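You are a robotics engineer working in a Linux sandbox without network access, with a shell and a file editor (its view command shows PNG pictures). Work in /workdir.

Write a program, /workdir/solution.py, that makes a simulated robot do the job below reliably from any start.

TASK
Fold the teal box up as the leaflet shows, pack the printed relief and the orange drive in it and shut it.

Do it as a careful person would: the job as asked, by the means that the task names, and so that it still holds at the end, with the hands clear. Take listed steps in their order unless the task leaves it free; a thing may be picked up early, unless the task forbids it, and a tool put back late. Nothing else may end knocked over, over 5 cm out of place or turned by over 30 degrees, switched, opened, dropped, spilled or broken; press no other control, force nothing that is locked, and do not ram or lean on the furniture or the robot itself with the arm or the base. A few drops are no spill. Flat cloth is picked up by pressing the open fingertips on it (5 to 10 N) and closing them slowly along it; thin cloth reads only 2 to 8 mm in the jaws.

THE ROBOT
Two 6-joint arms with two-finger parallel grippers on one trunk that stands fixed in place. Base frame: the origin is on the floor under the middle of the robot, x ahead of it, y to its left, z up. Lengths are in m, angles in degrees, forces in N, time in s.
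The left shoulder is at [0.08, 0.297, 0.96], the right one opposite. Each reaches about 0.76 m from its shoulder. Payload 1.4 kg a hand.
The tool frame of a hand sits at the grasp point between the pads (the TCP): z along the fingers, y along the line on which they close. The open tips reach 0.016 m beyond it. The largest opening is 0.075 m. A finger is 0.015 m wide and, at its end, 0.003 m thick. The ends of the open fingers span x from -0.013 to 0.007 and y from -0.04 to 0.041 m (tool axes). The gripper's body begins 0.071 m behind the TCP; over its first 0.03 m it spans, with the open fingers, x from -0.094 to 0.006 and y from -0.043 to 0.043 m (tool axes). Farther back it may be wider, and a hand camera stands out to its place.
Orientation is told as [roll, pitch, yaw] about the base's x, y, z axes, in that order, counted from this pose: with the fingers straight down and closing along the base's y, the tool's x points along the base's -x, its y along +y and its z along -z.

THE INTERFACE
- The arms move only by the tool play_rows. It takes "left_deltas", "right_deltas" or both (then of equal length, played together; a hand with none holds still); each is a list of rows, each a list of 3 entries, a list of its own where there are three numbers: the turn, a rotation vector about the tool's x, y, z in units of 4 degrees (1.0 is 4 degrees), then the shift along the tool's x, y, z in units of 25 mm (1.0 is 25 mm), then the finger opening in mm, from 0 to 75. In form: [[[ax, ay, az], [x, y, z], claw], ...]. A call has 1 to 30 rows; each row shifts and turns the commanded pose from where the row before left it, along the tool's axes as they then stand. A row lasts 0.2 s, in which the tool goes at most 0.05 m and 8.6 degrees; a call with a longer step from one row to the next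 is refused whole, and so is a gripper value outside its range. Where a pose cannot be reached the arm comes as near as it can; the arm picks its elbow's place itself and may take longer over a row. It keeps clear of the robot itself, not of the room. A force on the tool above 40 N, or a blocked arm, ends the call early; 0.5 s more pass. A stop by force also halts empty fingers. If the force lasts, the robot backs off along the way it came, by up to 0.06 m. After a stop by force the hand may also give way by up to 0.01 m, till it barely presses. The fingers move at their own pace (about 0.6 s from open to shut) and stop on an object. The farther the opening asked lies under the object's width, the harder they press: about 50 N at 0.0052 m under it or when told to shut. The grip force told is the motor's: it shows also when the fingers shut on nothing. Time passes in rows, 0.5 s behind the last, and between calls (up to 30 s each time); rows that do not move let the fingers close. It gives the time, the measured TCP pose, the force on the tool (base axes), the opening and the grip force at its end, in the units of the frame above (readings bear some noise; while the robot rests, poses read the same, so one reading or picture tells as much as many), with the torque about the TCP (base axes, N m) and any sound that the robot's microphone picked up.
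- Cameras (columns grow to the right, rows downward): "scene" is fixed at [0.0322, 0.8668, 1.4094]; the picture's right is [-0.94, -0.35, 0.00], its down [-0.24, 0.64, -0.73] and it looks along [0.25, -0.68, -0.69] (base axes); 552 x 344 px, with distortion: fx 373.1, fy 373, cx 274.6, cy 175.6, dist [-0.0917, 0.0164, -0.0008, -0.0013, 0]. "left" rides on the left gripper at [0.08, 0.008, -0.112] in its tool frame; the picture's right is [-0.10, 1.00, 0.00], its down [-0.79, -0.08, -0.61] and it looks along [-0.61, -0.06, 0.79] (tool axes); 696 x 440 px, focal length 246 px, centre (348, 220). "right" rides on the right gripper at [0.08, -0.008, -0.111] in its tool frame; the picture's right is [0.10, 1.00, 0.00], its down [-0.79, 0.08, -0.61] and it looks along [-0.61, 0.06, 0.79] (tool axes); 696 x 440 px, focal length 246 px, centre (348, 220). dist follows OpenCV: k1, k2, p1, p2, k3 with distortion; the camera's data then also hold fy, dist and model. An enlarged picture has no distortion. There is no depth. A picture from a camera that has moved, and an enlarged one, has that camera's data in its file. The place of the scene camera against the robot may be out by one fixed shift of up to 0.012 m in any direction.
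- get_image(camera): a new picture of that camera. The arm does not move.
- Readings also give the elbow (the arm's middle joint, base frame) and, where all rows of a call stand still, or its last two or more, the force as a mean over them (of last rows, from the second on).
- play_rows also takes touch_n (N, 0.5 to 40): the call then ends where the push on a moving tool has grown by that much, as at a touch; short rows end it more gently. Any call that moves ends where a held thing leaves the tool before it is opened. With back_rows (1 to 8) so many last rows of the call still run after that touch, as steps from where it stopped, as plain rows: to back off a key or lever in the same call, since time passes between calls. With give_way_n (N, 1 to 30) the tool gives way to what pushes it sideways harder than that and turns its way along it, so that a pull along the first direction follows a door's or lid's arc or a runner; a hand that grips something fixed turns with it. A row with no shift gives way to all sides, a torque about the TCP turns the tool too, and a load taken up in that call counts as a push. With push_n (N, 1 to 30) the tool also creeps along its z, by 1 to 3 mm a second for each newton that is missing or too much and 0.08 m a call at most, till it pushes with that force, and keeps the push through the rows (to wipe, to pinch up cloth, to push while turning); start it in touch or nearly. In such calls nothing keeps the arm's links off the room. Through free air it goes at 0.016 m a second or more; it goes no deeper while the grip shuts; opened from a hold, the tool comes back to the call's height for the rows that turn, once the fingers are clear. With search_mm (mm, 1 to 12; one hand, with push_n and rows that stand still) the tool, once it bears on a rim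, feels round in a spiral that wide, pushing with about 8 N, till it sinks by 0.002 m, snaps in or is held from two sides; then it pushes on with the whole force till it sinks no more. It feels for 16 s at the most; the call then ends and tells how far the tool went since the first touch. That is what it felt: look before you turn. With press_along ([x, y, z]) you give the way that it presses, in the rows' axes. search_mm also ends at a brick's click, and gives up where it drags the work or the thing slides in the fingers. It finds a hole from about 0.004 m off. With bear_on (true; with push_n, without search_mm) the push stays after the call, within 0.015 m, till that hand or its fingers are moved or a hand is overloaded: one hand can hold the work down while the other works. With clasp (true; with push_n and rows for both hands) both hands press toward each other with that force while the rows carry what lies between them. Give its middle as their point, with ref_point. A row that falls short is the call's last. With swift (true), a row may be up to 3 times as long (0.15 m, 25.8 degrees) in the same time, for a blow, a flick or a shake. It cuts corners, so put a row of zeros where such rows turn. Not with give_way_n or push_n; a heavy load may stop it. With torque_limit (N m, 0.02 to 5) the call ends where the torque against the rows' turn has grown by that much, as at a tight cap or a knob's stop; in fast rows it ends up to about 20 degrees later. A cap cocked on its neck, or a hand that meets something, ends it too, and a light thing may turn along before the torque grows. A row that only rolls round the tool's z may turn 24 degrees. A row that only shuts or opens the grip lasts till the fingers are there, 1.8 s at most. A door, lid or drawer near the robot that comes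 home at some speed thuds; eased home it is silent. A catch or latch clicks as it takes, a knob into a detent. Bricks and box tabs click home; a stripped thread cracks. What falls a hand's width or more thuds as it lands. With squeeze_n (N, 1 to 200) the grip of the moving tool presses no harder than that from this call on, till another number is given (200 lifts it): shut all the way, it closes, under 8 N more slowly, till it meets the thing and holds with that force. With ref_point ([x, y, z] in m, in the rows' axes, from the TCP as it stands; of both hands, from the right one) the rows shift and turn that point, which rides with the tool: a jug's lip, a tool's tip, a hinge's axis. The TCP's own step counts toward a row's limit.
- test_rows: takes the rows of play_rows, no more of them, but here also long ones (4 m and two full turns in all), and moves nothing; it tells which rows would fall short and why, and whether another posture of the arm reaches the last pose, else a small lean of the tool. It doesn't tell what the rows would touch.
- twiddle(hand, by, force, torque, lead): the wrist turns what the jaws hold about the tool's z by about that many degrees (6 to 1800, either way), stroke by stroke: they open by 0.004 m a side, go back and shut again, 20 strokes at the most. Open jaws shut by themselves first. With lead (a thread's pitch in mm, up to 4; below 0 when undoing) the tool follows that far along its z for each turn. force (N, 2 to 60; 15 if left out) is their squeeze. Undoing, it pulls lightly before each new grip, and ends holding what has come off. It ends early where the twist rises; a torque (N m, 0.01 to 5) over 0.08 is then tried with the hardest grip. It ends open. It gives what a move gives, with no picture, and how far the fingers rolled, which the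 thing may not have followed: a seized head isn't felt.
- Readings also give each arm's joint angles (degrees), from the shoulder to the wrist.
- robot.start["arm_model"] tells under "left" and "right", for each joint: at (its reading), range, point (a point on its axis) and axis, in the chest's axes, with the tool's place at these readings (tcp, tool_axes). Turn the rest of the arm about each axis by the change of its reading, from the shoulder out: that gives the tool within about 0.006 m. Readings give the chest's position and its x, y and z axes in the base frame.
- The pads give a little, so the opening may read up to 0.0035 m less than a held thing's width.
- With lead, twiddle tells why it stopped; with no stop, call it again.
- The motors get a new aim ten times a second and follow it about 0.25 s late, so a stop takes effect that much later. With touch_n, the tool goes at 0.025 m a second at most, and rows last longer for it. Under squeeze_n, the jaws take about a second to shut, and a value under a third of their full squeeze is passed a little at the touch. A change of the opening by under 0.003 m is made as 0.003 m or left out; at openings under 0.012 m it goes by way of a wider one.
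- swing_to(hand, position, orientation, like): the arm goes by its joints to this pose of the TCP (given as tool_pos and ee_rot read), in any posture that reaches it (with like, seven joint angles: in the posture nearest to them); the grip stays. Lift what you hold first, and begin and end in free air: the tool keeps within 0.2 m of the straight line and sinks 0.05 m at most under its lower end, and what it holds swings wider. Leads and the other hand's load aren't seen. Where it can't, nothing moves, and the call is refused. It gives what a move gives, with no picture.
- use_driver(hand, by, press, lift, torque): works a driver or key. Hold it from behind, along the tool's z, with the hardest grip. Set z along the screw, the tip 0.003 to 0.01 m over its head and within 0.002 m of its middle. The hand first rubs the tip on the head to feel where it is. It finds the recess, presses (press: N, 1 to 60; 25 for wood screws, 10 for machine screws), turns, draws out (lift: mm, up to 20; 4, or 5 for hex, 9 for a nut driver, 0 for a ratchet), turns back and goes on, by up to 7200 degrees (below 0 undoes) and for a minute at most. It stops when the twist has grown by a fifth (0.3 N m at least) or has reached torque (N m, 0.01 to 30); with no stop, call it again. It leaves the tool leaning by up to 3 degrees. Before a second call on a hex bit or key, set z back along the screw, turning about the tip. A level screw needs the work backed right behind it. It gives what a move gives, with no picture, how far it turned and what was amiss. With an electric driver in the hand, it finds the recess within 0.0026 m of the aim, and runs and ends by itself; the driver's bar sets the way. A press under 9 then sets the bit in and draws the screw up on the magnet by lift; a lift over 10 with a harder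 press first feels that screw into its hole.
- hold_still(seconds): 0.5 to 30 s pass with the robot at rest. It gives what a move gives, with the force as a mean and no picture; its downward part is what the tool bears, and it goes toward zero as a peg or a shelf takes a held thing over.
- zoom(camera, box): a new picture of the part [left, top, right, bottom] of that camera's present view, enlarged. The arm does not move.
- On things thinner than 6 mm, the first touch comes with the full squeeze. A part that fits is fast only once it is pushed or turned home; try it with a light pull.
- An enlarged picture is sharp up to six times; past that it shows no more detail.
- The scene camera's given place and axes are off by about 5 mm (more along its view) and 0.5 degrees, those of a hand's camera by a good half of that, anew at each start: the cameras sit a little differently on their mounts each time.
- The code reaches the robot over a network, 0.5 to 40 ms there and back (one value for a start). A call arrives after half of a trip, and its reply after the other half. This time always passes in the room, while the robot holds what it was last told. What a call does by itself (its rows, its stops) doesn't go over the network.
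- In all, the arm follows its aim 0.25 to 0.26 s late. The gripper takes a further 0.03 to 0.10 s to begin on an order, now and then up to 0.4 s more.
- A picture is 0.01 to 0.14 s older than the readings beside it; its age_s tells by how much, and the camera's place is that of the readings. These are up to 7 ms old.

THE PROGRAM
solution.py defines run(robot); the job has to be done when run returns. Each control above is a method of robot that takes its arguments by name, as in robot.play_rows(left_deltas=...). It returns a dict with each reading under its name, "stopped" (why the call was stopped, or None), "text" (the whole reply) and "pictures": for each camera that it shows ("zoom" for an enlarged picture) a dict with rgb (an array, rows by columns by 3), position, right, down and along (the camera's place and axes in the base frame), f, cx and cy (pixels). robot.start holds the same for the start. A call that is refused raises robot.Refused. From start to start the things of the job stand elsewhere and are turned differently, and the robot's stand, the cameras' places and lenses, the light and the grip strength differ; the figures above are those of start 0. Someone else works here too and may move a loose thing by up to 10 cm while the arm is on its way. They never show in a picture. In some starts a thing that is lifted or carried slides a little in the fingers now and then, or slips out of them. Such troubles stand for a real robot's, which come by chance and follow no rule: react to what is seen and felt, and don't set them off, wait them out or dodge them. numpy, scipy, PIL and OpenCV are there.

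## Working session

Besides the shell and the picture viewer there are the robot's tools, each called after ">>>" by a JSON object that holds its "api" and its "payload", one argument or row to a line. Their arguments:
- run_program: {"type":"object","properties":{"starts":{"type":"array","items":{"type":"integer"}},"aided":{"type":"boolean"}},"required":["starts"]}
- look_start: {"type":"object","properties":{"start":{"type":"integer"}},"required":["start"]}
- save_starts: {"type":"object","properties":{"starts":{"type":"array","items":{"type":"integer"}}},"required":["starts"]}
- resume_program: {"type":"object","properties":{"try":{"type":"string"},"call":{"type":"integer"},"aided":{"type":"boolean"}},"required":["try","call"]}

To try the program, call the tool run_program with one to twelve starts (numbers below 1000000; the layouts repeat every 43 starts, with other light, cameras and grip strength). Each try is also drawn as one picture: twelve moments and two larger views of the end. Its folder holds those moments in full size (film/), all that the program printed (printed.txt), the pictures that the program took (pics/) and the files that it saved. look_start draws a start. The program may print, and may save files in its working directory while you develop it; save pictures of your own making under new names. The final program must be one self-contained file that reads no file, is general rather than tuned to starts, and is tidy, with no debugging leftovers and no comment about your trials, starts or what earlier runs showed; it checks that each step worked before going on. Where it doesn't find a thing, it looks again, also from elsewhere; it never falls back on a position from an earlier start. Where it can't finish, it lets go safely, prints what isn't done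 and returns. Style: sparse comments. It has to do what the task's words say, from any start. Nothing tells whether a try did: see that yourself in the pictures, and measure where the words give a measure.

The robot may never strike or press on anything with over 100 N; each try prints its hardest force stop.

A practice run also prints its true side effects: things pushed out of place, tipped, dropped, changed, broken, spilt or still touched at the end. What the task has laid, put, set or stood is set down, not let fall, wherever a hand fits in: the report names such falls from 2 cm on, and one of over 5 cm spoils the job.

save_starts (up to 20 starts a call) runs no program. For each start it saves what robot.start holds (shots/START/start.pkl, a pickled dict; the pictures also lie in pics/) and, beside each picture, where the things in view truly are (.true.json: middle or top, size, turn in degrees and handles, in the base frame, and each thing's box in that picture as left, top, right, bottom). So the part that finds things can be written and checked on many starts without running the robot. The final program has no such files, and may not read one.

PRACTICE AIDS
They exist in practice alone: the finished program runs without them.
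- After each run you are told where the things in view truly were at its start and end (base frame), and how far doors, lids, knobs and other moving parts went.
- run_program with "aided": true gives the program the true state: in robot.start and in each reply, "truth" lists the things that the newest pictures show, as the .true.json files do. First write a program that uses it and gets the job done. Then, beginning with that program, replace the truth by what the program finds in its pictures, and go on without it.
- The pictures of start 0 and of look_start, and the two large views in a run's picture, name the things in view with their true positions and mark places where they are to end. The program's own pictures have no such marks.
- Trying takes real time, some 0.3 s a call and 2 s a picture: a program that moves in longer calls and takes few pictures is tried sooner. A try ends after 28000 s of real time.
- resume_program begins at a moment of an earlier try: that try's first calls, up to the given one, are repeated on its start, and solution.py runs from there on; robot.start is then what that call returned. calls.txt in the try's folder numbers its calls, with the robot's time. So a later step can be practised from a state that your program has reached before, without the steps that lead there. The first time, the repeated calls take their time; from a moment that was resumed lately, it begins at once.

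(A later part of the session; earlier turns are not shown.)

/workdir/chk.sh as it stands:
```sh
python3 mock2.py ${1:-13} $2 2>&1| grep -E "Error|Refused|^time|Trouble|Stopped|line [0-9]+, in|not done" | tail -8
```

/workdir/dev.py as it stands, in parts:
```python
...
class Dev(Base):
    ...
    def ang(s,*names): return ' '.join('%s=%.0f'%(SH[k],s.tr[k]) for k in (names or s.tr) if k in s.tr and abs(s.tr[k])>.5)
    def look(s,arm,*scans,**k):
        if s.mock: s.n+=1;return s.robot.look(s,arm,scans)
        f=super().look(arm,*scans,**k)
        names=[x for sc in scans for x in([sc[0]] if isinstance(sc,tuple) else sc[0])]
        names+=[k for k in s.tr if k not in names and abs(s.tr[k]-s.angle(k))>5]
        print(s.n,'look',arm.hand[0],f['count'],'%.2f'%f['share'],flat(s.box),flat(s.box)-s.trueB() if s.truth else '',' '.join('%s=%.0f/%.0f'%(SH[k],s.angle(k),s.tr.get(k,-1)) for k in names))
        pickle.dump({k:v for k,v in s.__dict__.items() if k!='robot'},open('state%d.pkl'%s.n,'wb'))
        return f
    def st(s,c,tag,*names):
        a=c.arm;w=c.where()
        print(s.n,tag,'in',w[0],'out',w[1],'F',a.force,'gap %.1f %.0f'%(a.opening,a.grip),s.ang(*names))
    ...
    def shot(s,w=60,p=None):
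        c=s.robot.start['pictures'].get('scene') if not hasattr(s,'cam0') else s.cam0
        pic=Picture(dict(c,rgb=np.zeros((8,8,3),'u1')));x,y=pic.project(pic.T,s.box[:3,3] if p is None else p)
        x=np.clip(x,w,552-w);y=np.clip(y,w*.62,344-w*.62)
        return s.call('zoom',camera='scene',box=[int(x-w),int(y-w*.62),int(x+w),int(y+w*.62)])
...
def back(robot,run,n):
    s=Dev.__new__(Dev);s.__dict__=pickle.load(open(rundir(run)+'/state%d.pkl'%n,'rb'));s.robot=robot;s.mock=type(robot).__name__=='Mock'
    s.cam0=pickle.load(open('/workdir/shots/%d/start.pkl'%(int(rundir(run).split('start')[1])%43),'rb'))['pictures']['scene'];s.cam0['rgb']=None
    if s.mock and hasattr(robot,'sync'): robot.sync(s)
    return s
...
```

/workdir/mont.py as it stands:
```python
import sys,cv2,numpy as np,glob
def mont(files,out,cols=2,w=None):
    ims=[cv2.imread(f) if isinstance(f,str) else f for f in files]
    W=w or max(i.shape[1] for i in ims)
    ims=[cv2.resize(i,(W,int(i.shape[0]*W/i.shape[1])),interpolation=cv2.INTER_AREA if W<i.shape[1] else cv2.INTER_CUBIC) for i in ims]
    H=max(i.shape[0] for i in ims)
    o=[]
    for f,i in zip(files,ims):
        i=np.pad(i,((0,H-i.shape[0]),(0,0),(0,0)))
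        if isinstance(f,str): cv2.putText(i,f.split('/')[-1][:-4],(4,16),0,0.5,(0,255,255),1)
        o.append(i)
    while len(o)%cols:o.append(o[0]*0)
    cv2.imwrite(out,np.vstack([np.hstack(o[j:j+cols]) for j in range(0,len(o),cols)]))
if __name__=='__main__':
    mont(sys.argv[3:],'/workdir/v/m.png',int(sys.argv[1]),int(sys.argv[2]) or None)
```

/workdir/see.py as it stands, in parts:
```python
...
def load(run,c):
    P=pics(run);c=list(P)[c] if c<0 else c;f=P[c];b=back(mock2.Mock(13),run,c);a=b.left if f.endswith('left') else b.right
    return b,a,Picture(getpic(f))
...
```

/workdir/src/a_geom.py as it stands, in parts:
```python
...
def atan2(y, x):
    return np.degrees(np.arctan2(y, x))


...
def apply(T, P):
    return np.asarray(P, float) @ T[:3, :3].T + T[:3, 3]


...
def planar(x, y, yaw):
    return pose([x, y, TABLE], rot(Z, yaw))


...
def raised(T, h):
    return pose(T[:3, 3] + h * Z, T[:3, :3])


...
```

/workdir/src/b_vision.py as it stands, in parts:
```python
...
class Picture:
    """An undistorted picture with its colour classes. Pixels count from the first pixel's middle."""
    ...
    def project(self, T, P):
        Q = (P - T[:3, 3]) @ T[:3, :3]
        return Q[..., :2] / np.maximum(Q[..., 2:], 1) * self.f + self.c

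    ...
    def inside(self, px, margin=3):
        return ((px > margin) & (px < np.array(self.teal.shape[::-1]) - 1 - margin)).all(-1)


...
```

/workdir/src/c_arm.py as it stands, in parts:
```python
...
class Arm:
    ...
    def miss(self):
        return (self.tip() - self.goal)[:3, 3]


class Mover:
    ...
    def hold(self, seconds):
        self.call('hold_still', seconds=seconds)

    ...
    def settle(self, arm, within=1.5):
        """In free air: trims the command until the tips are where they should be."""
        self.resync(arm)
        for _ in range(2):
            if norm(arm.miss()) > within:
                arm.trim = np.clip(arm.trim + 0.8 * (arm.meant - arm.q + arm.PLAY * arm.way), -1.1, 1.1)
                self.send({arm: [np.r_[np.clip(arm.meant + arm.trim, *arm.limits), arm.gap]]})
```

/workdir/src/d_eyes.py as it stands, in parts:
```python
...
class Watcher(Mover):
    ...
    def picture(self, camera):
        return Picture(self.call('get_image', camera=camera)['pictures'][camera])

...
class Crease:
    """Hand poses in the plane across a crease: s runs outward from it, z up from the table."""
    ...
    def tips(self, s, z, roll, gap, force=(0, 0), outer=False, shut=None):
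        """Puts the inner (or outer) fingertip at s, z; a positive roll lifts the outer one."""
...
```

```bash
cd /workdir && cat runs/075*/printed.txt | cut -c1-200; tail -12 runs/075*/solution.py; python3 mont.py 2 700 $(ls runs/080*/pics/*zoom.png | tail -4)
```

```text
444 73 in [-127.5   85.1] out [-127.5   85.1] F [-0.1 -0.4  0.8] gap 0.0 40 bac=91 lid=72 fla=90 w+=97 w-=88 be+=99 be-=102
445 push in [-7.3 60. ] out [-7.3 60. ] F [-2.4 -1.  -0.2] gap 0.0 7 bac=91 lid=72 fla=102 w+=97 w-=88 be+=99 be-=102
447 81 in [-132.3   68.9] out [-132.3   68.9] F [0.2 0.7 1. ] gap 0.0 39 bac=91 lid=80 fla=98 w+=97 w-=88 be+=99 be-=102
448 R off in [-132.4   68.9] out [-132.4   68.9] F [0.5 1.  0.4] gap 0.0 39 bac=91 lid=80 fla=96 w+=97 w-=88 be+=99 be-=102
449 85 in [-134.5   58.9] out [-134.5   58.9] F [1.6 0.7 1. ] gap 0.0 39 bac=91 lid=85 fla=95 w+=97 w-=88 be+=99 be-=102
450 90 in [-134.5   49. ] out [-134.5   49. ] F [-0.8  1.3  1.1] gap 0.0 39 bac=91 lid=89 fla=95 w+=97 w-=88 be+=99 be-=102
452 press in [-131.1   44.2] out [-131.1   44.2] F [-1.  -1.6  7.4] gap 0.0 39 bac=91 lid=92 fla=95 w+=97 w-=88 be+=99 be-=102
454 rel in [-133.9   72. ] out [-133.9   72. ] F [-0.3  0.1 -0.3] gap 0.0 39 bac=89 lid=81 fla=95 w+=97 w-=88 be+=98 be-=102
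456 rel in [-114.6  113.7] out [-114.6  113.7] F [ 0.3  0.4 -0.2] gap 0.0 39 bac=83 lid=67 fla=95 w+=97 w-=88 be+=92 be-=92
    I=lambda p,roll=-36,F=(0,0):c.tips(*p,roll,0,F)
    tip=lambda be,la:face(be,la,164,4)-30*ray(max(be+la,59))
    Q=lambda v,z:pose(apply(b.box,[-35,v,z]),R.goal[:3,:3])
    b.go(L,I(tip(91,73)));b.st(c,73,*G)
    b.go(R,Q(-100,58),Q(-88,58),Q(-76,58),pace=8);b.st(f,'push',*G);b.shot()
    b.go(L,I(tip(91,77)),I(tip(91,81)),pace=6);b.st(c,81,*G)
    b.go(R,Q(-100,58),Q(-100,30));b.st(c,'R off',*G)
    for la in (85,90):
        b.go(L,I(tip(91,la)),pace=10);b.st(c,la,*G)
    b.go(L,I(tip(90,90),F=(0,-10)));b.shot();b.st(c,'press',*G)
    b.go(L,I(tip(90,90)),*[I(tip(90,la)) for la in (85,80)],pace=10);b.shot();b.st(c,'rel',*G)
    b.go(L,*[I(tip(90,la)) for la in (70,60)],pace=10);b.shot();b.st(c,'rel',*G)
```

View /workdir/v/m.png

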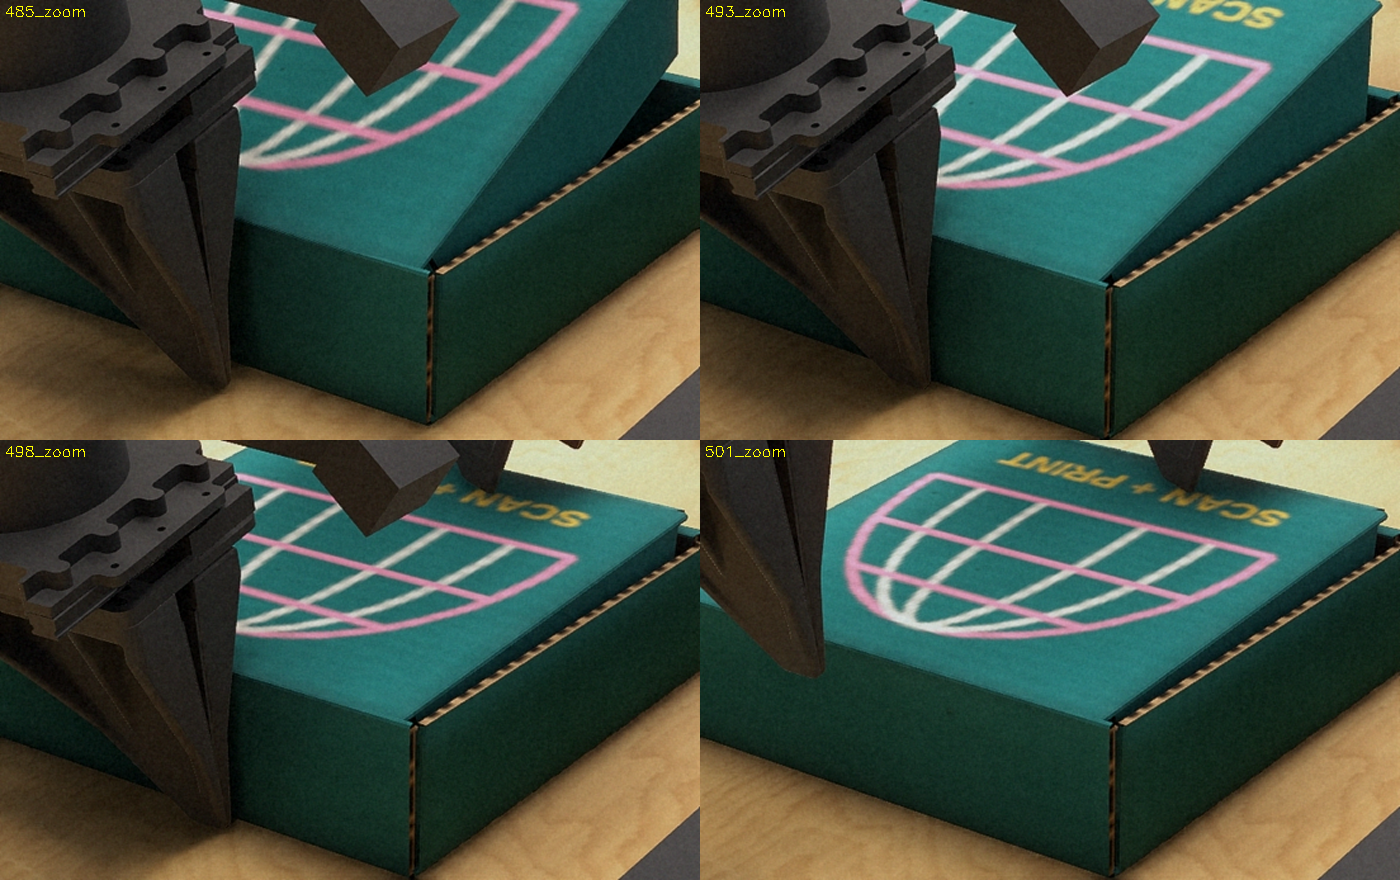

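```bash
cd /workdir && cp solution.py st/lid80.py && cat > solution.py <<'E'
import sys; sys.path.insert(0,'/workdir')
from dev import *
G=('back','lid','flap','wing+','wing-')
def face(be,la,r,off=1.5): return [0,1.5]+43*ray(be)+r*ray(be+la)+off*ray(be+la-90)
def tuck(b,R,L,fl):
    f=Crease(b,R,[-18,-86.6],[0,-1],-1);f.lean=20;c=Crease(b,L,[-18,86.7],[0,1],1)
    F=lambda p:np.array([-p[0]-173.3,p[1]])
    def pair(phi,a,force=0):
        K=face(90.5,phi-90.5,162.8,0);A=F(K-22*ray(phi)+5.5*ray(phi-90));O=F(K+22*ray(phi+a)+2.5*ray(phi+a-90));v=O-A
        return f.tips(*A,atan2(v[1],v[0]),norm(v),-force*ray(180-phi))
    on=lambda la,up,roll,gap,force=0:f.tips(*F(face(90.5,la,141,1.5+up)),roll,gap,(0,-force))
    b.go(L,raised(L.goal,15),c.tips(45,90,-30,0),c.tips(35,30,-12,0),c.tips(25,6,-12,0));b.settle(L)
    b.go(L,c.tips(5,5,-12,0),c.tips(5,-3,-12,0),*[c.tips(5,-2,-12,0,(0,-k)) for k in (3,8,15)],pace=5);b.st(c,'stop',*G)
    b.go(R,on(68,2,2,65));b.look(R,('lid',60,78));b.go(R,on(68,2,2,65),pair(159,fl-12));b.st(f,'over',*G)
    a0=fl
    for a,force in ((102,4),(108,5.5),(114,7),(120,8.5)):
        b.go(R,*[pair(160,k,force*(k-fl)/(a-fl)) for k in np.linspace(a0,a,int((a-a0)/7)+2)],squeeze_n=30);b.st(f,'bent',*G);b.picture('right');a0=a
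        b.go(R,*[pair(p,a,force) for p in (163,166,169,171)]);b.st(f,'in %.1f'%R.miss()[2],*G)
        if R.miss()[2]<6: break
        b.go(R,*[pair(p,a,force) for p in (166,160)])
    b.go(R,on(81,4,-30,40),on(81,3,-20,50));b.st(f,'open',*G)
    b.go(R,on(90,2,-5,55,3),on(90,0,0,55,12),pace=6);b.st(f,'press',*G);b.hold(5)
    b.go(R,on(90,0,0,55),on(90,15,0,55),pace=6);b.st(f,'rel',*G);b.shot()
    b.go(L,c.tips(5,0,-12,0),c.tips(14,5,-12,0),c.tips(50,60,-12,0));b.hold(5)
    b.go(R,on(90,70,0,55),pace=10);b.hold(5);b.shot();print(b.ang(*G));b.picture('right')
def run(robot):
    b=back(robot,80,417);L,R=b.arms;fl=61
    tuck(b,R,L,fl)
E
sh chk.sh
```

```text
time 35 pics 3 cpu 0 {}
```

>>> {"api": "resume_program", "payload": {
  "try": "080_start13",
  "call": 417,
  "aided": true
}}

```text
start 13: the program ran to its end; ended at 753 s after 21 calls; force stops 0; side effects: none; picture: runs/081_start13/film.png
truly, at the start (base frame, m): teal box middle [0.419, 0.055, 0.741], turned -10.0 degrees; printed relief middle [0.403, -0.168, 0.752], turned 171.0 degrees; teal box inside top [0.419, 0.056, 0.743], turned -10.0 degrees; orange drive middle [0.538, -0.239, 0.749], turned 114.0 degrees; teal box left side middle [0.317, 0.073, 0.741], turned to 0.0 degrees (shut 90.0, open 0.0); teal box left back ear middle [0.337, 0.179, 0.741], turned to 0.0 degrees (shut 90.0, open 0.0); teal box left front ear middle [0.298, -0.035, 0.741], turned to -0.0 degrees (shut 90.0, open 0.0); teal box back wall middle [0.438, 0.161, 0.741], turned to -0.0 degrees (shut 90.0, open 0.0); teal box front wall middle [0.399, -0.052, 0.741], turned to -0.0 degrees (shut 90.0, open 0.0); teal box wall top middle [0.395, -0.076, 0.741], turned to 0.0 degrees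 (shut 90.0, open 0.0); teal box inner wall middle [0.39, -0.1, 0.741], turned to 0.0 degrees (shut 90.0, open 0.0); teal box right side middle [0.52, 0.036, 0.741], turned to 0.0 degrees (shut 90.0, open 0.0); teal box left lid wing middle [0.365, 0.282, 0.741], turned to 0.0 degrees (shut 90.0, open 0.0); teal box right back ear middle [0.539, 0.142, 0.741], turned to 0.0 degrees (shut 90.0, open 0.0); teal box lid middle [0.457, 0.262, 0.741], turned to 0.0 degrees (shut 90.0, open 0.0); teal box right front ear middle [0.5, -0.072, 0.741], turned to -0.0 degrees (shut 90.0, open 0.0)
truly, at the end (base frame, m): teal box middle [0.383, 0.136, 0.741], turned 1.0 degrees; printed relief middle [0.403, -0.168, 0.752], turned 171.0 degrees; teal box inside top [0.383, 0.138, 0.743], turned 1.0 degrees; orange drive middle [0.538, -0.239, 0.749], turned 114.0 degrees; teal box wall top middle [0.384, 0.053, 0.785], turned to 85.5 degrees (shut 90.0, open 0.0); teal box back wall middle [0.382, 0.224, 0.763], turned to 87.2 degrees (shut 90.0, open 0.0); teal box left back ear middle [0.325, 0.219, 0.763], turned to 89.4 degrees (shut 90.0, open 0.0); teal box inner wall middle [0.384, 0.057, 0.764], turned to 93.5 degrees (shut 90.0, open 0.0); teal box front wall middle [0.384, 0.05, 0.763], turned to 89.3 degrees (shut 90.0, open 0.0); teal box lid flap middle [0.384, 0.061, 0.761], turned to 84.5 degrees (shut 90.0, open 0.0); teal box left front ear middle [0.33, 0.052, 0.763], turned to 89.5 degrees (shut 90.0, open 0.0); teal box lid middle [0.383, 0.144, 0.781], turned to 95.1 degrees (shut 90.0, open 0.0); teal box left lid wing middle [0.306, 0.14, 0.765], turned to 87.6 degrees (shut 90.0, open 0.0); teal box left side middle [0.302, 0.135, 0.763], turned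 to 89.6 degrees (shut 90.0, open 0.0); teal box right lid wing middle [0.458, 0.142, 0.765], turned to 97.1 degrees (shut 90.0, open 0.0); teal box right side middle [0.465, 0.138, 0.763], turned to 89.6 degrees (shut 90.0, open 0.0)
truly, parts that move: teal box left side turns from 90 (shut) to 0 (open) degrees: 0 at the start, 0 to 89.6 on the way, 89.6 at the end; teal box left back ear turns from 90 (shut) to 0 (open) degrees: 0 at the start, 0 to 95.7 on the way, 89.4 at the end; teal box left front ear turns from 90 (shut) to 0 (open) degrees: -0 at the start, -0 to 89.5 on the way, 89.5 at the end; teal box back wall turns from 90 (shut) to 0 (open) degrees: -0 at the start, -0 to 90.6 on the way, 87.2 at the end; teal box front wall turns from 90 (shut) to 0 (open) degrees: -0 at the start, -0 to 89.3 on the way, 89.3 at the end; teal box wall top turns from 90 (shut) to 0 (open) degrees: 0 at the start, 0 to 85.5 on the way, 85.5 at the end; teal box inner wall turns from 90 (shut) to 0 (open) degrees: 0 at the start, 0 to 93.6 on the way, 93.5 at the end; teal box right side turns from 90 (shut) to 0 (open) degrees: 0 at the start, 0 to 89.6 on the way, 89.6 at the end
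421 stop in [7.1 1.6] out [7.1 1.6] F [-2.1  0.7 17.5] gap 0.0 0 bac=91 lid=67 fla=60 w+=98 w-=88
423 look r 144 0.58 [383.8 148.8  -1.1] [-2.2 -0.2 -0.1] lid=65/67
424 over in [-45.8  99.9] out [-3.2 94.9] F [1.2 1.  0.5] gap 42.9 0 bac=90 lid=69 fla=62 w+=98 w-=88
425 bent in [-45.6  94.1] out [-17.1  74.9] F [ 1.6 -1.4  0.5] gap 34.4 1 bac=91 lid=72 fla=94 w+=98 w-=88
427 in 2.7 in [-41.2  74.9] out [-17.1  50.4] F [-1.7 -4.3  1.6] gap 34.4 0 bac=91 lid=81 fla=100 w+=98 w-=88
428 open in [-36.9  71.4] out [10.2 54. ] F [ 0.  -0.3  1.7] gap 50.2 0 bac=86 lid=84 fla=90 w+=97 w-=88
429 press in [-33.4  46.5] out [19.8 46.3] F [-0.8 -0.6 12.2] gap 53.2 0 bac=90 lid=93 fla=87 w+=97 w-=88
431 rel in [-35.1  58.3] out [21.1 58.3] F [-0.1  0.6 -0.4] gap 56.2 0 bac=87 lid=95 fla=84 w+=97 w-=88
bac=87 lid=95 fla=84 w+=97 w-=88
```

```bash
cd /workdir && cp solution.py st/tuck81.py && python3 mont.py 2 700 $(ls runs/081*/pics/*.png | tail -4)
```

```text
(no output)
```

View /workdir/v/m.png

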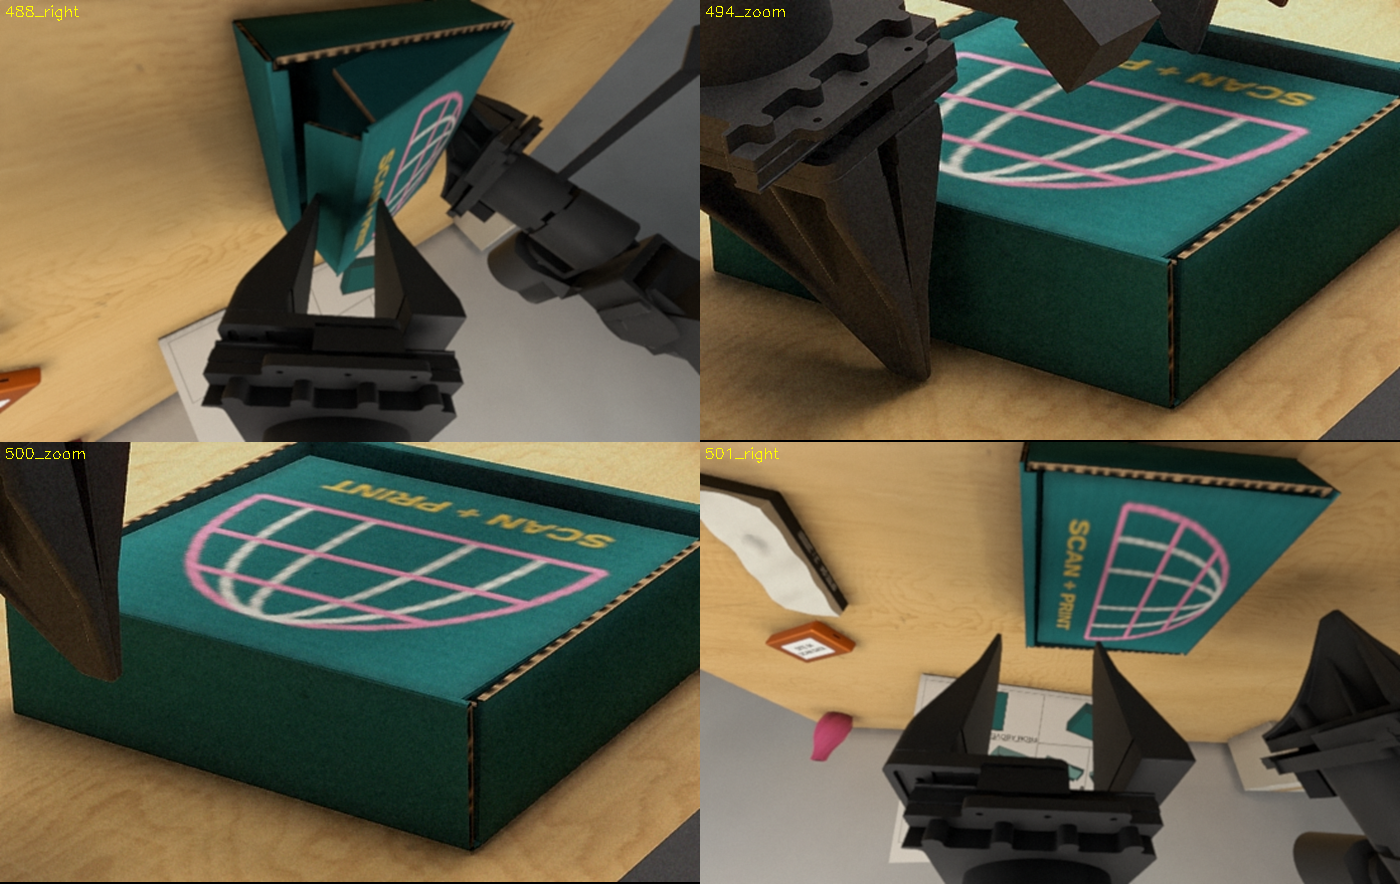

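```bash
cd /workdir && cat tab.py; python3 tab.py | head -40; cat t4.py | head -40; python3 mont.py 4 450 shots/{0,1,2,3,4,5,6,7,8,9,10,11}/pics/000_scene.png
```

```text
import json,pickle,numpy as np,glob,sys
for i in range(43):
    try: s=pickle.load(open(f'shots/{i}/start.pkl','rb'))
    except: continue
    T={}
    for c in ('scene','left','right'):
        for t in json.load(open(f'shots/{i}/pics/000_{c}.true.json'))['things']: T[t['name']]=t
    def f(n):
        t=T.get(n)
        return f"{t['centre'][:2]} {t['yaw']}" if t else None
    b=T['teal box']
    d=np.array(T['teal box back wall']['centre'])-b['centre'] if 'teal box back wall' in T else [0,0]
    print(i,'box',b['centre'],b['size'][:2],b['yaw'],'liddir %.0f'%np.degrees(np.arctan2(d[1],d[0])),'| rel',f('printed relief'),'| drv',f('orange drive'),'| lf',f('leaflet'), 'L',s['left_tool_pos'],'R',s['right_tool_pos'])
    ex=set(T)-{'teal box','printed relief','orange drive','leaflet'}
    ex={e for e in ex if not e.startswith('teal box')}
    if ex: print(ex)
    for k in T: 
        allk=globals().setdefault('A',{}); allk[k]=allk.get(k,0)+1
print(A)
0 box [0.308, 0.232, 0.741] [0.163, 0.173] 5.0 liddir 95 | rel [0.247, -0.048] -134.0 | drv [0.475, -0.126] -61.0 | lf [0.589, 0.333] -81.0 L [0.3508, 0.2481, 0.9512] R [0.3686, -0.4616, 0.9515]
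1 box [0.481, 0.116, 0.741] [0.163, 0.173] 25.0 liddir 115 | rel [0.371, -0.123] -95.0 | drv [0.58, -0.307] 36.0 | lf None L [0.2997, 0.149, 0.9963] R [0.3207, -0.5372, 0.9525]
2 box [0.364, 0.227, 0.741] [0.163, 0.173] -5.0 liddir 84 | rel [0.555, -0.152] 83.0 | drv [0.368, -0.116] -39.0 | lf None L [0.2824, 0.1771, 0.9911] R [0.3667, -0.4653, 0.9514]
3 box [0.422, -0.04, 0.741] [0.163, 0.173] -17.0 liddir 0 | rel [0.638, -0.118] -108.0 | drv [0.589, -0.315] -23.0 | lf None L [0.3687, 0.4618, 0.9521] R [0.2728, -0.5775, 0.9527]
4 box [0.47, 0.23, 0.741] [0.163, 0.173] 17.0 liddir 107 | rel [0.402, -0.025] -34.0 | drv [0.564, -0.242] 40.0 | lf None L [0.2984, 0.1486, 1.0116] R [0.276, -0.4403, 1.0008]
5 box [0.492, 0.023, 0.741] [0.163, 0.173] -3.0 liddir 87 | rel [0.367, -0.213] 2.0 | drv [0.572, -0.335] 17.0 | lf None L [0.3257, 0.0754, 0.9509] R [0.2622, -0.5862, 0.9516]
6 box [0.485, 0.207, 0.741] [0.163, 0.173] 22.0 liddir 112 | rel [0.522, -0.043] 5.0 | drv [0.59, -0.161] 99.0 | lf None L [0.3183, 0.2359, 1.0018] R [0.3612, -0.4797, 0.9513]
7 box [0.464, 0.326, 0.741] [0.163, 0.173] 161.0 liddir 0 | rel [0.418, -0.137] -170.0 | drv [0.6, -0.067] 35.0 | lf None L [0.2456, 0.5974, 0.9541] R [0.3858, -0.4342, 0.9481]
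8 box [0.437, 0.235, 0.741] [0.163, 0.173] 157.0 liddir -112 | rel [0.442, -0.136] -97.0 | drv [0.559, -0.097] 84.0 | lf None L [0.3604, 0.2349, 0.9517] R [0.3541, -0.4912, 0.9513]
9 box [0.396, 0.174, 0.741] [0.163, 0.173] 18.0 liddir 108 | rel [0.477, -0.208] -137.0 | drv [0.292, -0.022] -43.0 | lf None L [0.2882, 0.1691, 1.0055] R [0.2832, -0.4311, 1.0044]
10 box [0.447, -0.016, 0.741] [0.163, 0.173] -27.0 liddir 63 | rel [0.389, -0.267] 79.0 | drv [0.628, -0.201] -34.0 | lf None L [0.2924, 0.4172, 0.9513] R [0.3001, -0.2565, 0.9524]
11 box [0.446, 0.188, 0.741] [0.163, 0.173] 3.0 liddir 92 | rel [0.534, -0.144] -110.0 | drv [0.668, -0.03] 137.0 | lf None L [0.3138, 0.2396, 1.0042] R [0.3605, -0.4829, 0.951]
12 box [0.417, 0.125, 0.741] [0.163, 0.173] -10.0 liddir 80 | rel [0.492, -0.099] 74.0 | drv [0.608, -0.139] -93.0 | lf None L [0.3083, 0.1215, 1.0019] R [0.2977, -0.1517, 1.0018]
13 box [0.419, 0.055, 0.741] [0.163, 0.173] -10.0 liddir 80 | rel [0.403, -0.168] 171.0 | drv [0.538, -0.239] 114.0 | lf None L [0.3264, 0.0766, 0.9503] R [0.3159, -0.237, 1.0172]
14 box [0.354, 0.146, 0.741] [0.163, 0.173] 3.0 liddir 93 | rel [0.278, -0.127] 162.0 | drv [0.431, -0.222] -103.0 | lf None L [0.2866, 0.1678, 1.0016] R [0.3398, -0.509, 0.9514]
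15 box [0.347, 0.17, 0.741] [0.163, 0.173] -35.0 liddir 55 | rel [0.441, -0.057] 164.0 | drv [0.557, -0.054] 96.0 | lf None L [0.3215, 0.2283, 1.0096] R [0.2834, -0.4355, 1.0016]
16 box [0.327, 0.151, 0.741] [0.163, 0.173] -6.0 liddir 84 | rel [0.245, -0.175] 93.0 | drv [0.416, -0.299] -59.0 | lf [0.585, 0.092] -93.0 L [0.3217, 0.0925, 0.9511] R [0.3366, -0.2056, 0.9506]
17 box [0.386, 0.273, 0.741] [0.163, 0.173] -161.0 liddir -71 | rel [0.354, -0.123] -72.0 | drv [0.677, -0.1] -61.0 | lf None L [0.3404, 0.2453, 0.9513] R [0.2968, -0.4046, 0.95]
18 box [0.468, 0.146, 0.741] [0.163, 0.173] 19.0 liddir 108 | rel [0.338, -0.216] 2.0 | drv [0.648, -0.136] -53.0 | lf None L [0.2568, 0.4719, 0.9752] R [0.3352, -0.5148, 0.9528]
19 box [0.321, 0.257, 0.741] [0.163, 0.173] 21.0 liddir 111 | rel [0.315, -0.06] 85.0 | drv [0.493, -0.045] -18.0 | lf None L [0.2984, 0.2607, 0.9515] R [0.3903, -0.4163, 0.9453]
20 box [0.424, 0.122, 0.741] [0.163, 0.173] 11.0 liddir 101 | rel [0.537, -0.167] -105.0 | drv [0.697, -0.128] -67.0 | lf None L [0.3185, 0.1029, 0.9508] R [0.2593, -0.4695, 0.9922]
21 box [0.471, 0.231, 0.741] [0.163, 0.173] -19.0 liddir 71 | rel [0.433, -0.122] 103.0 | drv [0.342, 0.006] 94.0 | lf None L [0.3255, 0.2257, 0.9518] R [0.3256, -0.0754, 0.9515]
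22 box [0.404, 0.191, 0.741] [0.163, 0.173] 1.0 liddir 91 | rel [0.465, -0.17] 74.0 | drv [0.562, -0.044] 153.0 | lf None L [0.3285, 0.2125, 0.95] R [0.358, -0.4781, 0.9496]
23 box [0.327, 0.09, 0.741] [0.163, 0.173] -14.0 liddir 76 | rel [0.517, -0.281] 133.0 | drv [0.383, -0.344] -137.0 | lf None L [0.3213, 0.094, 0.9534] R [0.2295, -0.4998, 0.9996]
24 box [0.565, 0.22, 0.741] [0.163, 0.173] 43.0 liddir 133 | rel [0.424, -0.19] 96.0 | drv [0.553, -0.088] 99.0 | lf None L [0.3796, 0.2176, 0.9513] R [0.2842, -0.4336, 0.9505]
25 box [0.472, 0.271, 0.741] [0.163, 0.173] -1.0 liddir 89 | rel [0.372, -0.043] 31.0 | drv [0.472, -0.186] 22.0 | lf None L [0.2311, 0.4951, 1.0226] R [0.2864, -0.4266, 0.9499]
26 box [0.438, 0.189, 0.741] [0.163, 0.173] -11.0 liddir 79 | rel [0.408, -0.118] 48.0 | drv [0.6, -0.124] -16.0 | lf None L [0.3101, 0.125, 0.9516] R [0.2724, -0.447, 1.0075]
27 box [0.441, 0.176, 0.741] [0.163, 0.173] -27.0 liddir 63 | rel [0.406, -0.178] -94.0 | drv [0.532, -0.125] -140.0 | lf None L [0.2444, 0.4837, 0.9836] R [0.3496, -0.4976, 0.9504]
28 box [0.321, 0.196, 0.741] [0.163, 0.173] -1.0 liddir 89 | rel [0.505, -0.111] -97.0 | drv [0.392, -0.052] -122.0 | lf None L [0.322, 0.2663, 0.9513] R [0.273, -0.0222, 0.9506]
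29 box [0.439, 0.098, 0.741] [0.163, 0.173] 10.0 liddir 101 | rel [0.344, -0.226] -15.0 | drv [0.579, -0.236] -55.0 | lf None L [0.3629, 0.1623, 0.9519] R [0.2506, -0.4782, 0.9854]
30 box [0.46, 0.065, 0.741] [0.163, 0.173] -7.0 liddir 83 | rel [0.402, -0.216] 104.0 | drv [0.54, -0.227] 104.0 | lf None L [0.2614, 0.0845, 1.0011] R [0.2443, -0.483, 0.9784]
31 box [0.399, 0.151, 0.741] [0.163, 0.173] -5.0 liddir 85 | rel [0.294, -0.24] -32.0 | drv [0.418, -0.16] 93.0 | lf None L [0.3138, 0.1111, 0.9518] R [0.2665, -0.4556, 0.9964]
{'teal box': 32, 'printed relief': 32, 'teal box inside': 32, 'orange drive': 32, 'teal box right side': 28, 'teal box back wall': 30, 'teal box right back ear': 28, 'teal box front wall': 28, 'teal box right front ear': 21, 'teal box left side': 30, 'teal box wall top': 28, 'teal box inner wall': 24, 'teal box left back ear': 31, 'leaflet': 2, 'teal box left front ear': 29, 'teal box lid': 31, 'teal box left lid wing': 27, 'teal box lid flap': 10, 'teal box right lid wing': 11}
from dev import *
for st in range(32):
    T={}
    for c in ('left','right','scene'):
        for t in json.load(open(f'shots/{st}/pics/000_{c}.true.json'))['things']: T[t['name']]=t
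    bx=T['teal box'];o='%2d box %3.0f %4.0f %4.0f |'%(st,bx['centre'][0]*1000,bx['centre'][1]*1000,bx['yaw']);need=-999
    for k,(l,w) in(('printed relief',(118,52)),('orange drive',(95,52))):
        if k not in T: o+=' -- |';continue
        t=T[k];P=apply(planar(t['centre'][0]*1000,t['centre'][1]*1000,t['yaw']),[[a*l/2,c*w/2,0] for a in np.linspace(-1,1,9) for c in(-1,1)])
        m=abs(P[:,0]-390)<140;y=P[m,1].max() if m.any() else -999;need=max(need,y+205)
        o+=' %3.0f %4.0f %4.0f |'%(t['centre'][0]*1000,t['centre'][1]*1000,t['yaw'])
    print(o,'By>%.0f'%need,[k for k in T if 'teal box' not in k and k not in('printed relief','orange drive')])
```

View /workdir/v/m.png

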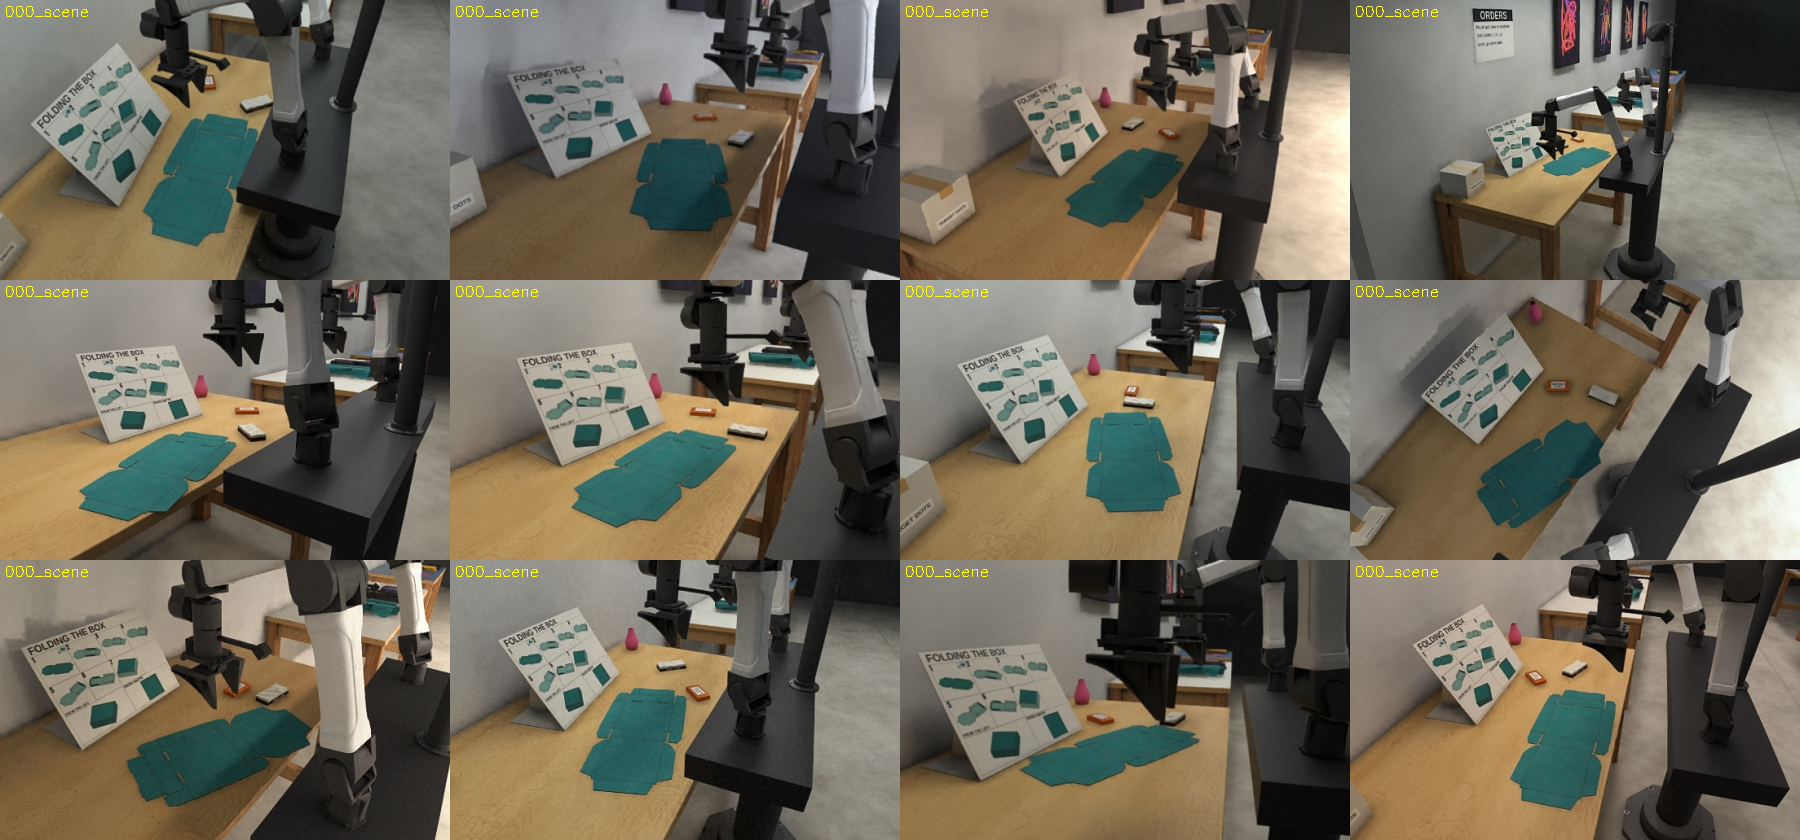

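```bash
cd /workdir
cat maps2.py | head -40; python3 - <<'E'
import pickle
s=pickle.load(open('/workdir/shots/13/start.pkl','rb'))
print(s['arm_model']['right']['range']); print([k for k in s])
import json
for t in json.load(open('/workdir/shots/0/pics/000_scene.true.json'))['things']:
    if 'teal' not in t['name']: print(t)
E
python3 mont.py 4 450 shots/{0,1,2,3,5,7,8,10,11,16,17,20}/pics/000_right.png
```

```text
import pickle
from core import *
st=pickle.load(open('shots/13/start.pkl','rb'));a=Arm(st,'left')
def ok(p,Rf,y=0):
    T=pose(p,Rf);az=np.arctan2(p[1]-.3,p[0]-.06)
    q0=a.K.at.copy();q0[0]=az;q0[1]=1.2;q0[2]=1;q0[3]=0;q0[4]=np.pi/2;q0[5]=0
    q,e,m=a.joints(T,q0)
    return e<1e-3 and m>5
print(np.degrees(a.K.rng.T), np.degrees(a.K.at))
for name,d in (('top to +x (near flap)',[1,0,0]),('top to -x (far flap)',[-1,0,0]),('top to -y (lid flap)',[0,-1,0]),('top to +y (front)',[0,1,0])):
    d=np.array(d,float);t=np.cross([0,0,1],d);print(name)
    for x in (.52,.47,.42,.37,.32,.27,.22):
        row=[]
        for y in (.5,.4,.3,.2,.1,0,-.1):
            best=[]
            for lam in ((0,),(-25,25)):
                bb=-1
                for l in lam:
                  for sx in (1,-1):
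                    if l*sx<0: continue
                    m=-1
                    for ph in range(0,61,10):
                        R0=rot(d,0)@frame([0,0,-1],x=sx*t)
                        R0=R0@rot([0,1,0],-np.radians(abs(l)))
                        Rf=rot(t,np.radians(ph))@R0
                        if not ok(np.array([x,y,.743]),Rf): break
                        m=ph
                    bb=max(bb,m)
                best.append(bb)
            row.append('%3d/%3d'%tuple(best))
        print(x,' '.join(row))
[[-148.0, 173.0], [-88.0, 118.0], [0.0, 0.0], [2.0, 175.0], [-88.0, 88.0], [2.0, 178.0], [-118.0, 118.0]]
['stopped', 'text', 'clock', 'left_tool_pos', 'left_ee_rot', 'left_wrist_force', 'left_torque', 'left_finger_gap', 'left_grip_force', 'left_joint angles', 'left_elbow', 'right_tool_pos', 'right_ee_rot', 'right_wrist_force', 'right_torque', 'right_finger_gap', 'right_grip_force', 'right_joint angles', 'right_elbow', 'chest position', 'chest axes', 'pictures', 'arm_model']
{'name': 'printed relief', 'centre': [0.247, -0.048, 0.752], 'size': [0.118, 0.052, 0.024], 'yaw': -134.0, 'tilt': 0, 'foot_top_z': [0.74, 0.764], 'box': [294, 115, 336, 140]}
{'name': 'orange drive', 'centre': [0.475, -0.126, 0.749], 'size': [0.095, 0.052, 0.018], 'yaw': -61.0, 'tilt': 0, 'foot_top_z': [0.74, 0.758], 'box': [251, 92, 266, 111]}
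{'name': 'leaflet', 'centre': [0.589, 0.333, 0.873], 'size': [0.42, 0.193, 0.265], 'yaw': -81.0, 'tilt': 0, 'foot_top_z': [0.74, 1.005], 'box': [38, 51, 210, 256]}
```

View /workdir/v/m.png

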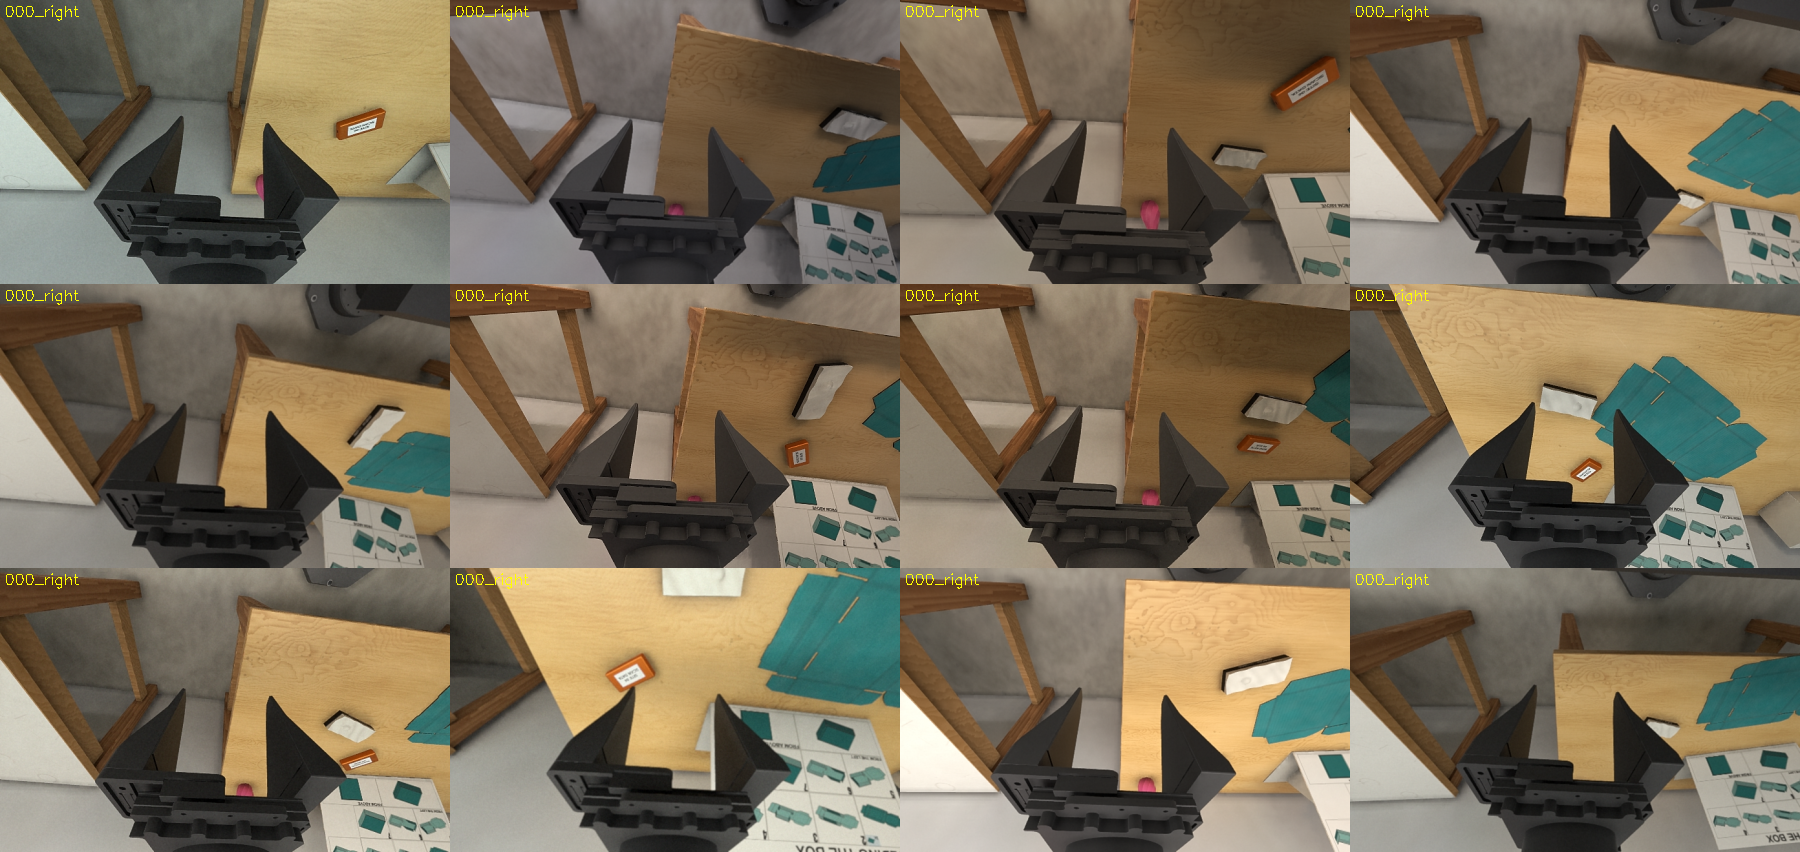

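```bash
cd /workdir && cat > t8.py <<'E'
from dev import *
def truth(st):
    T={}
    for c in ('left','right','scene'):
        for t in json.load(open(f'/workdir/shots/{st}/pics/000_{c}.true.json'))['things']: T[t['name']]=t
    return T
def P(t): return planar(t['centre'][0]*1000,t['centre'][1]*1000,t['yaw'])
if __name__=='__main__':
  crops=[];rows=[]
  for st in range(32):
    T=truth(st);s=pickle.load(open(f'shots/{st}/start.pkl','rb'));pic=Picture(s['pictures']['right'])
    for k,h in(('printed relief',20),('orange drive',18)):
        px=pic.project(pic.T,apply(P(T[k]),[0,0,h]))
        if pic.inside(px,40) and pic.clear[int(px[1]),int(px[0])]:
            x,y=np.int32(px);w=int(min(max(40,22000/norm(P(T[k])[:3,3]-pic.T[:3,3])),x,y,695-x,439-y));crops.append((w,cv2.resize(pic.rgb[y-w:y+w,x-w:x+w,::-1],(225,225),interpolation=cv2.INTER_CUBIC)))
  crops.sort(key=lambda c:-c[0]);import mont;mont.mont([c[1] for c in crops[:24]],'v/m.png',8,225)
E
python3 t8.py
```

```text
(no output)
```

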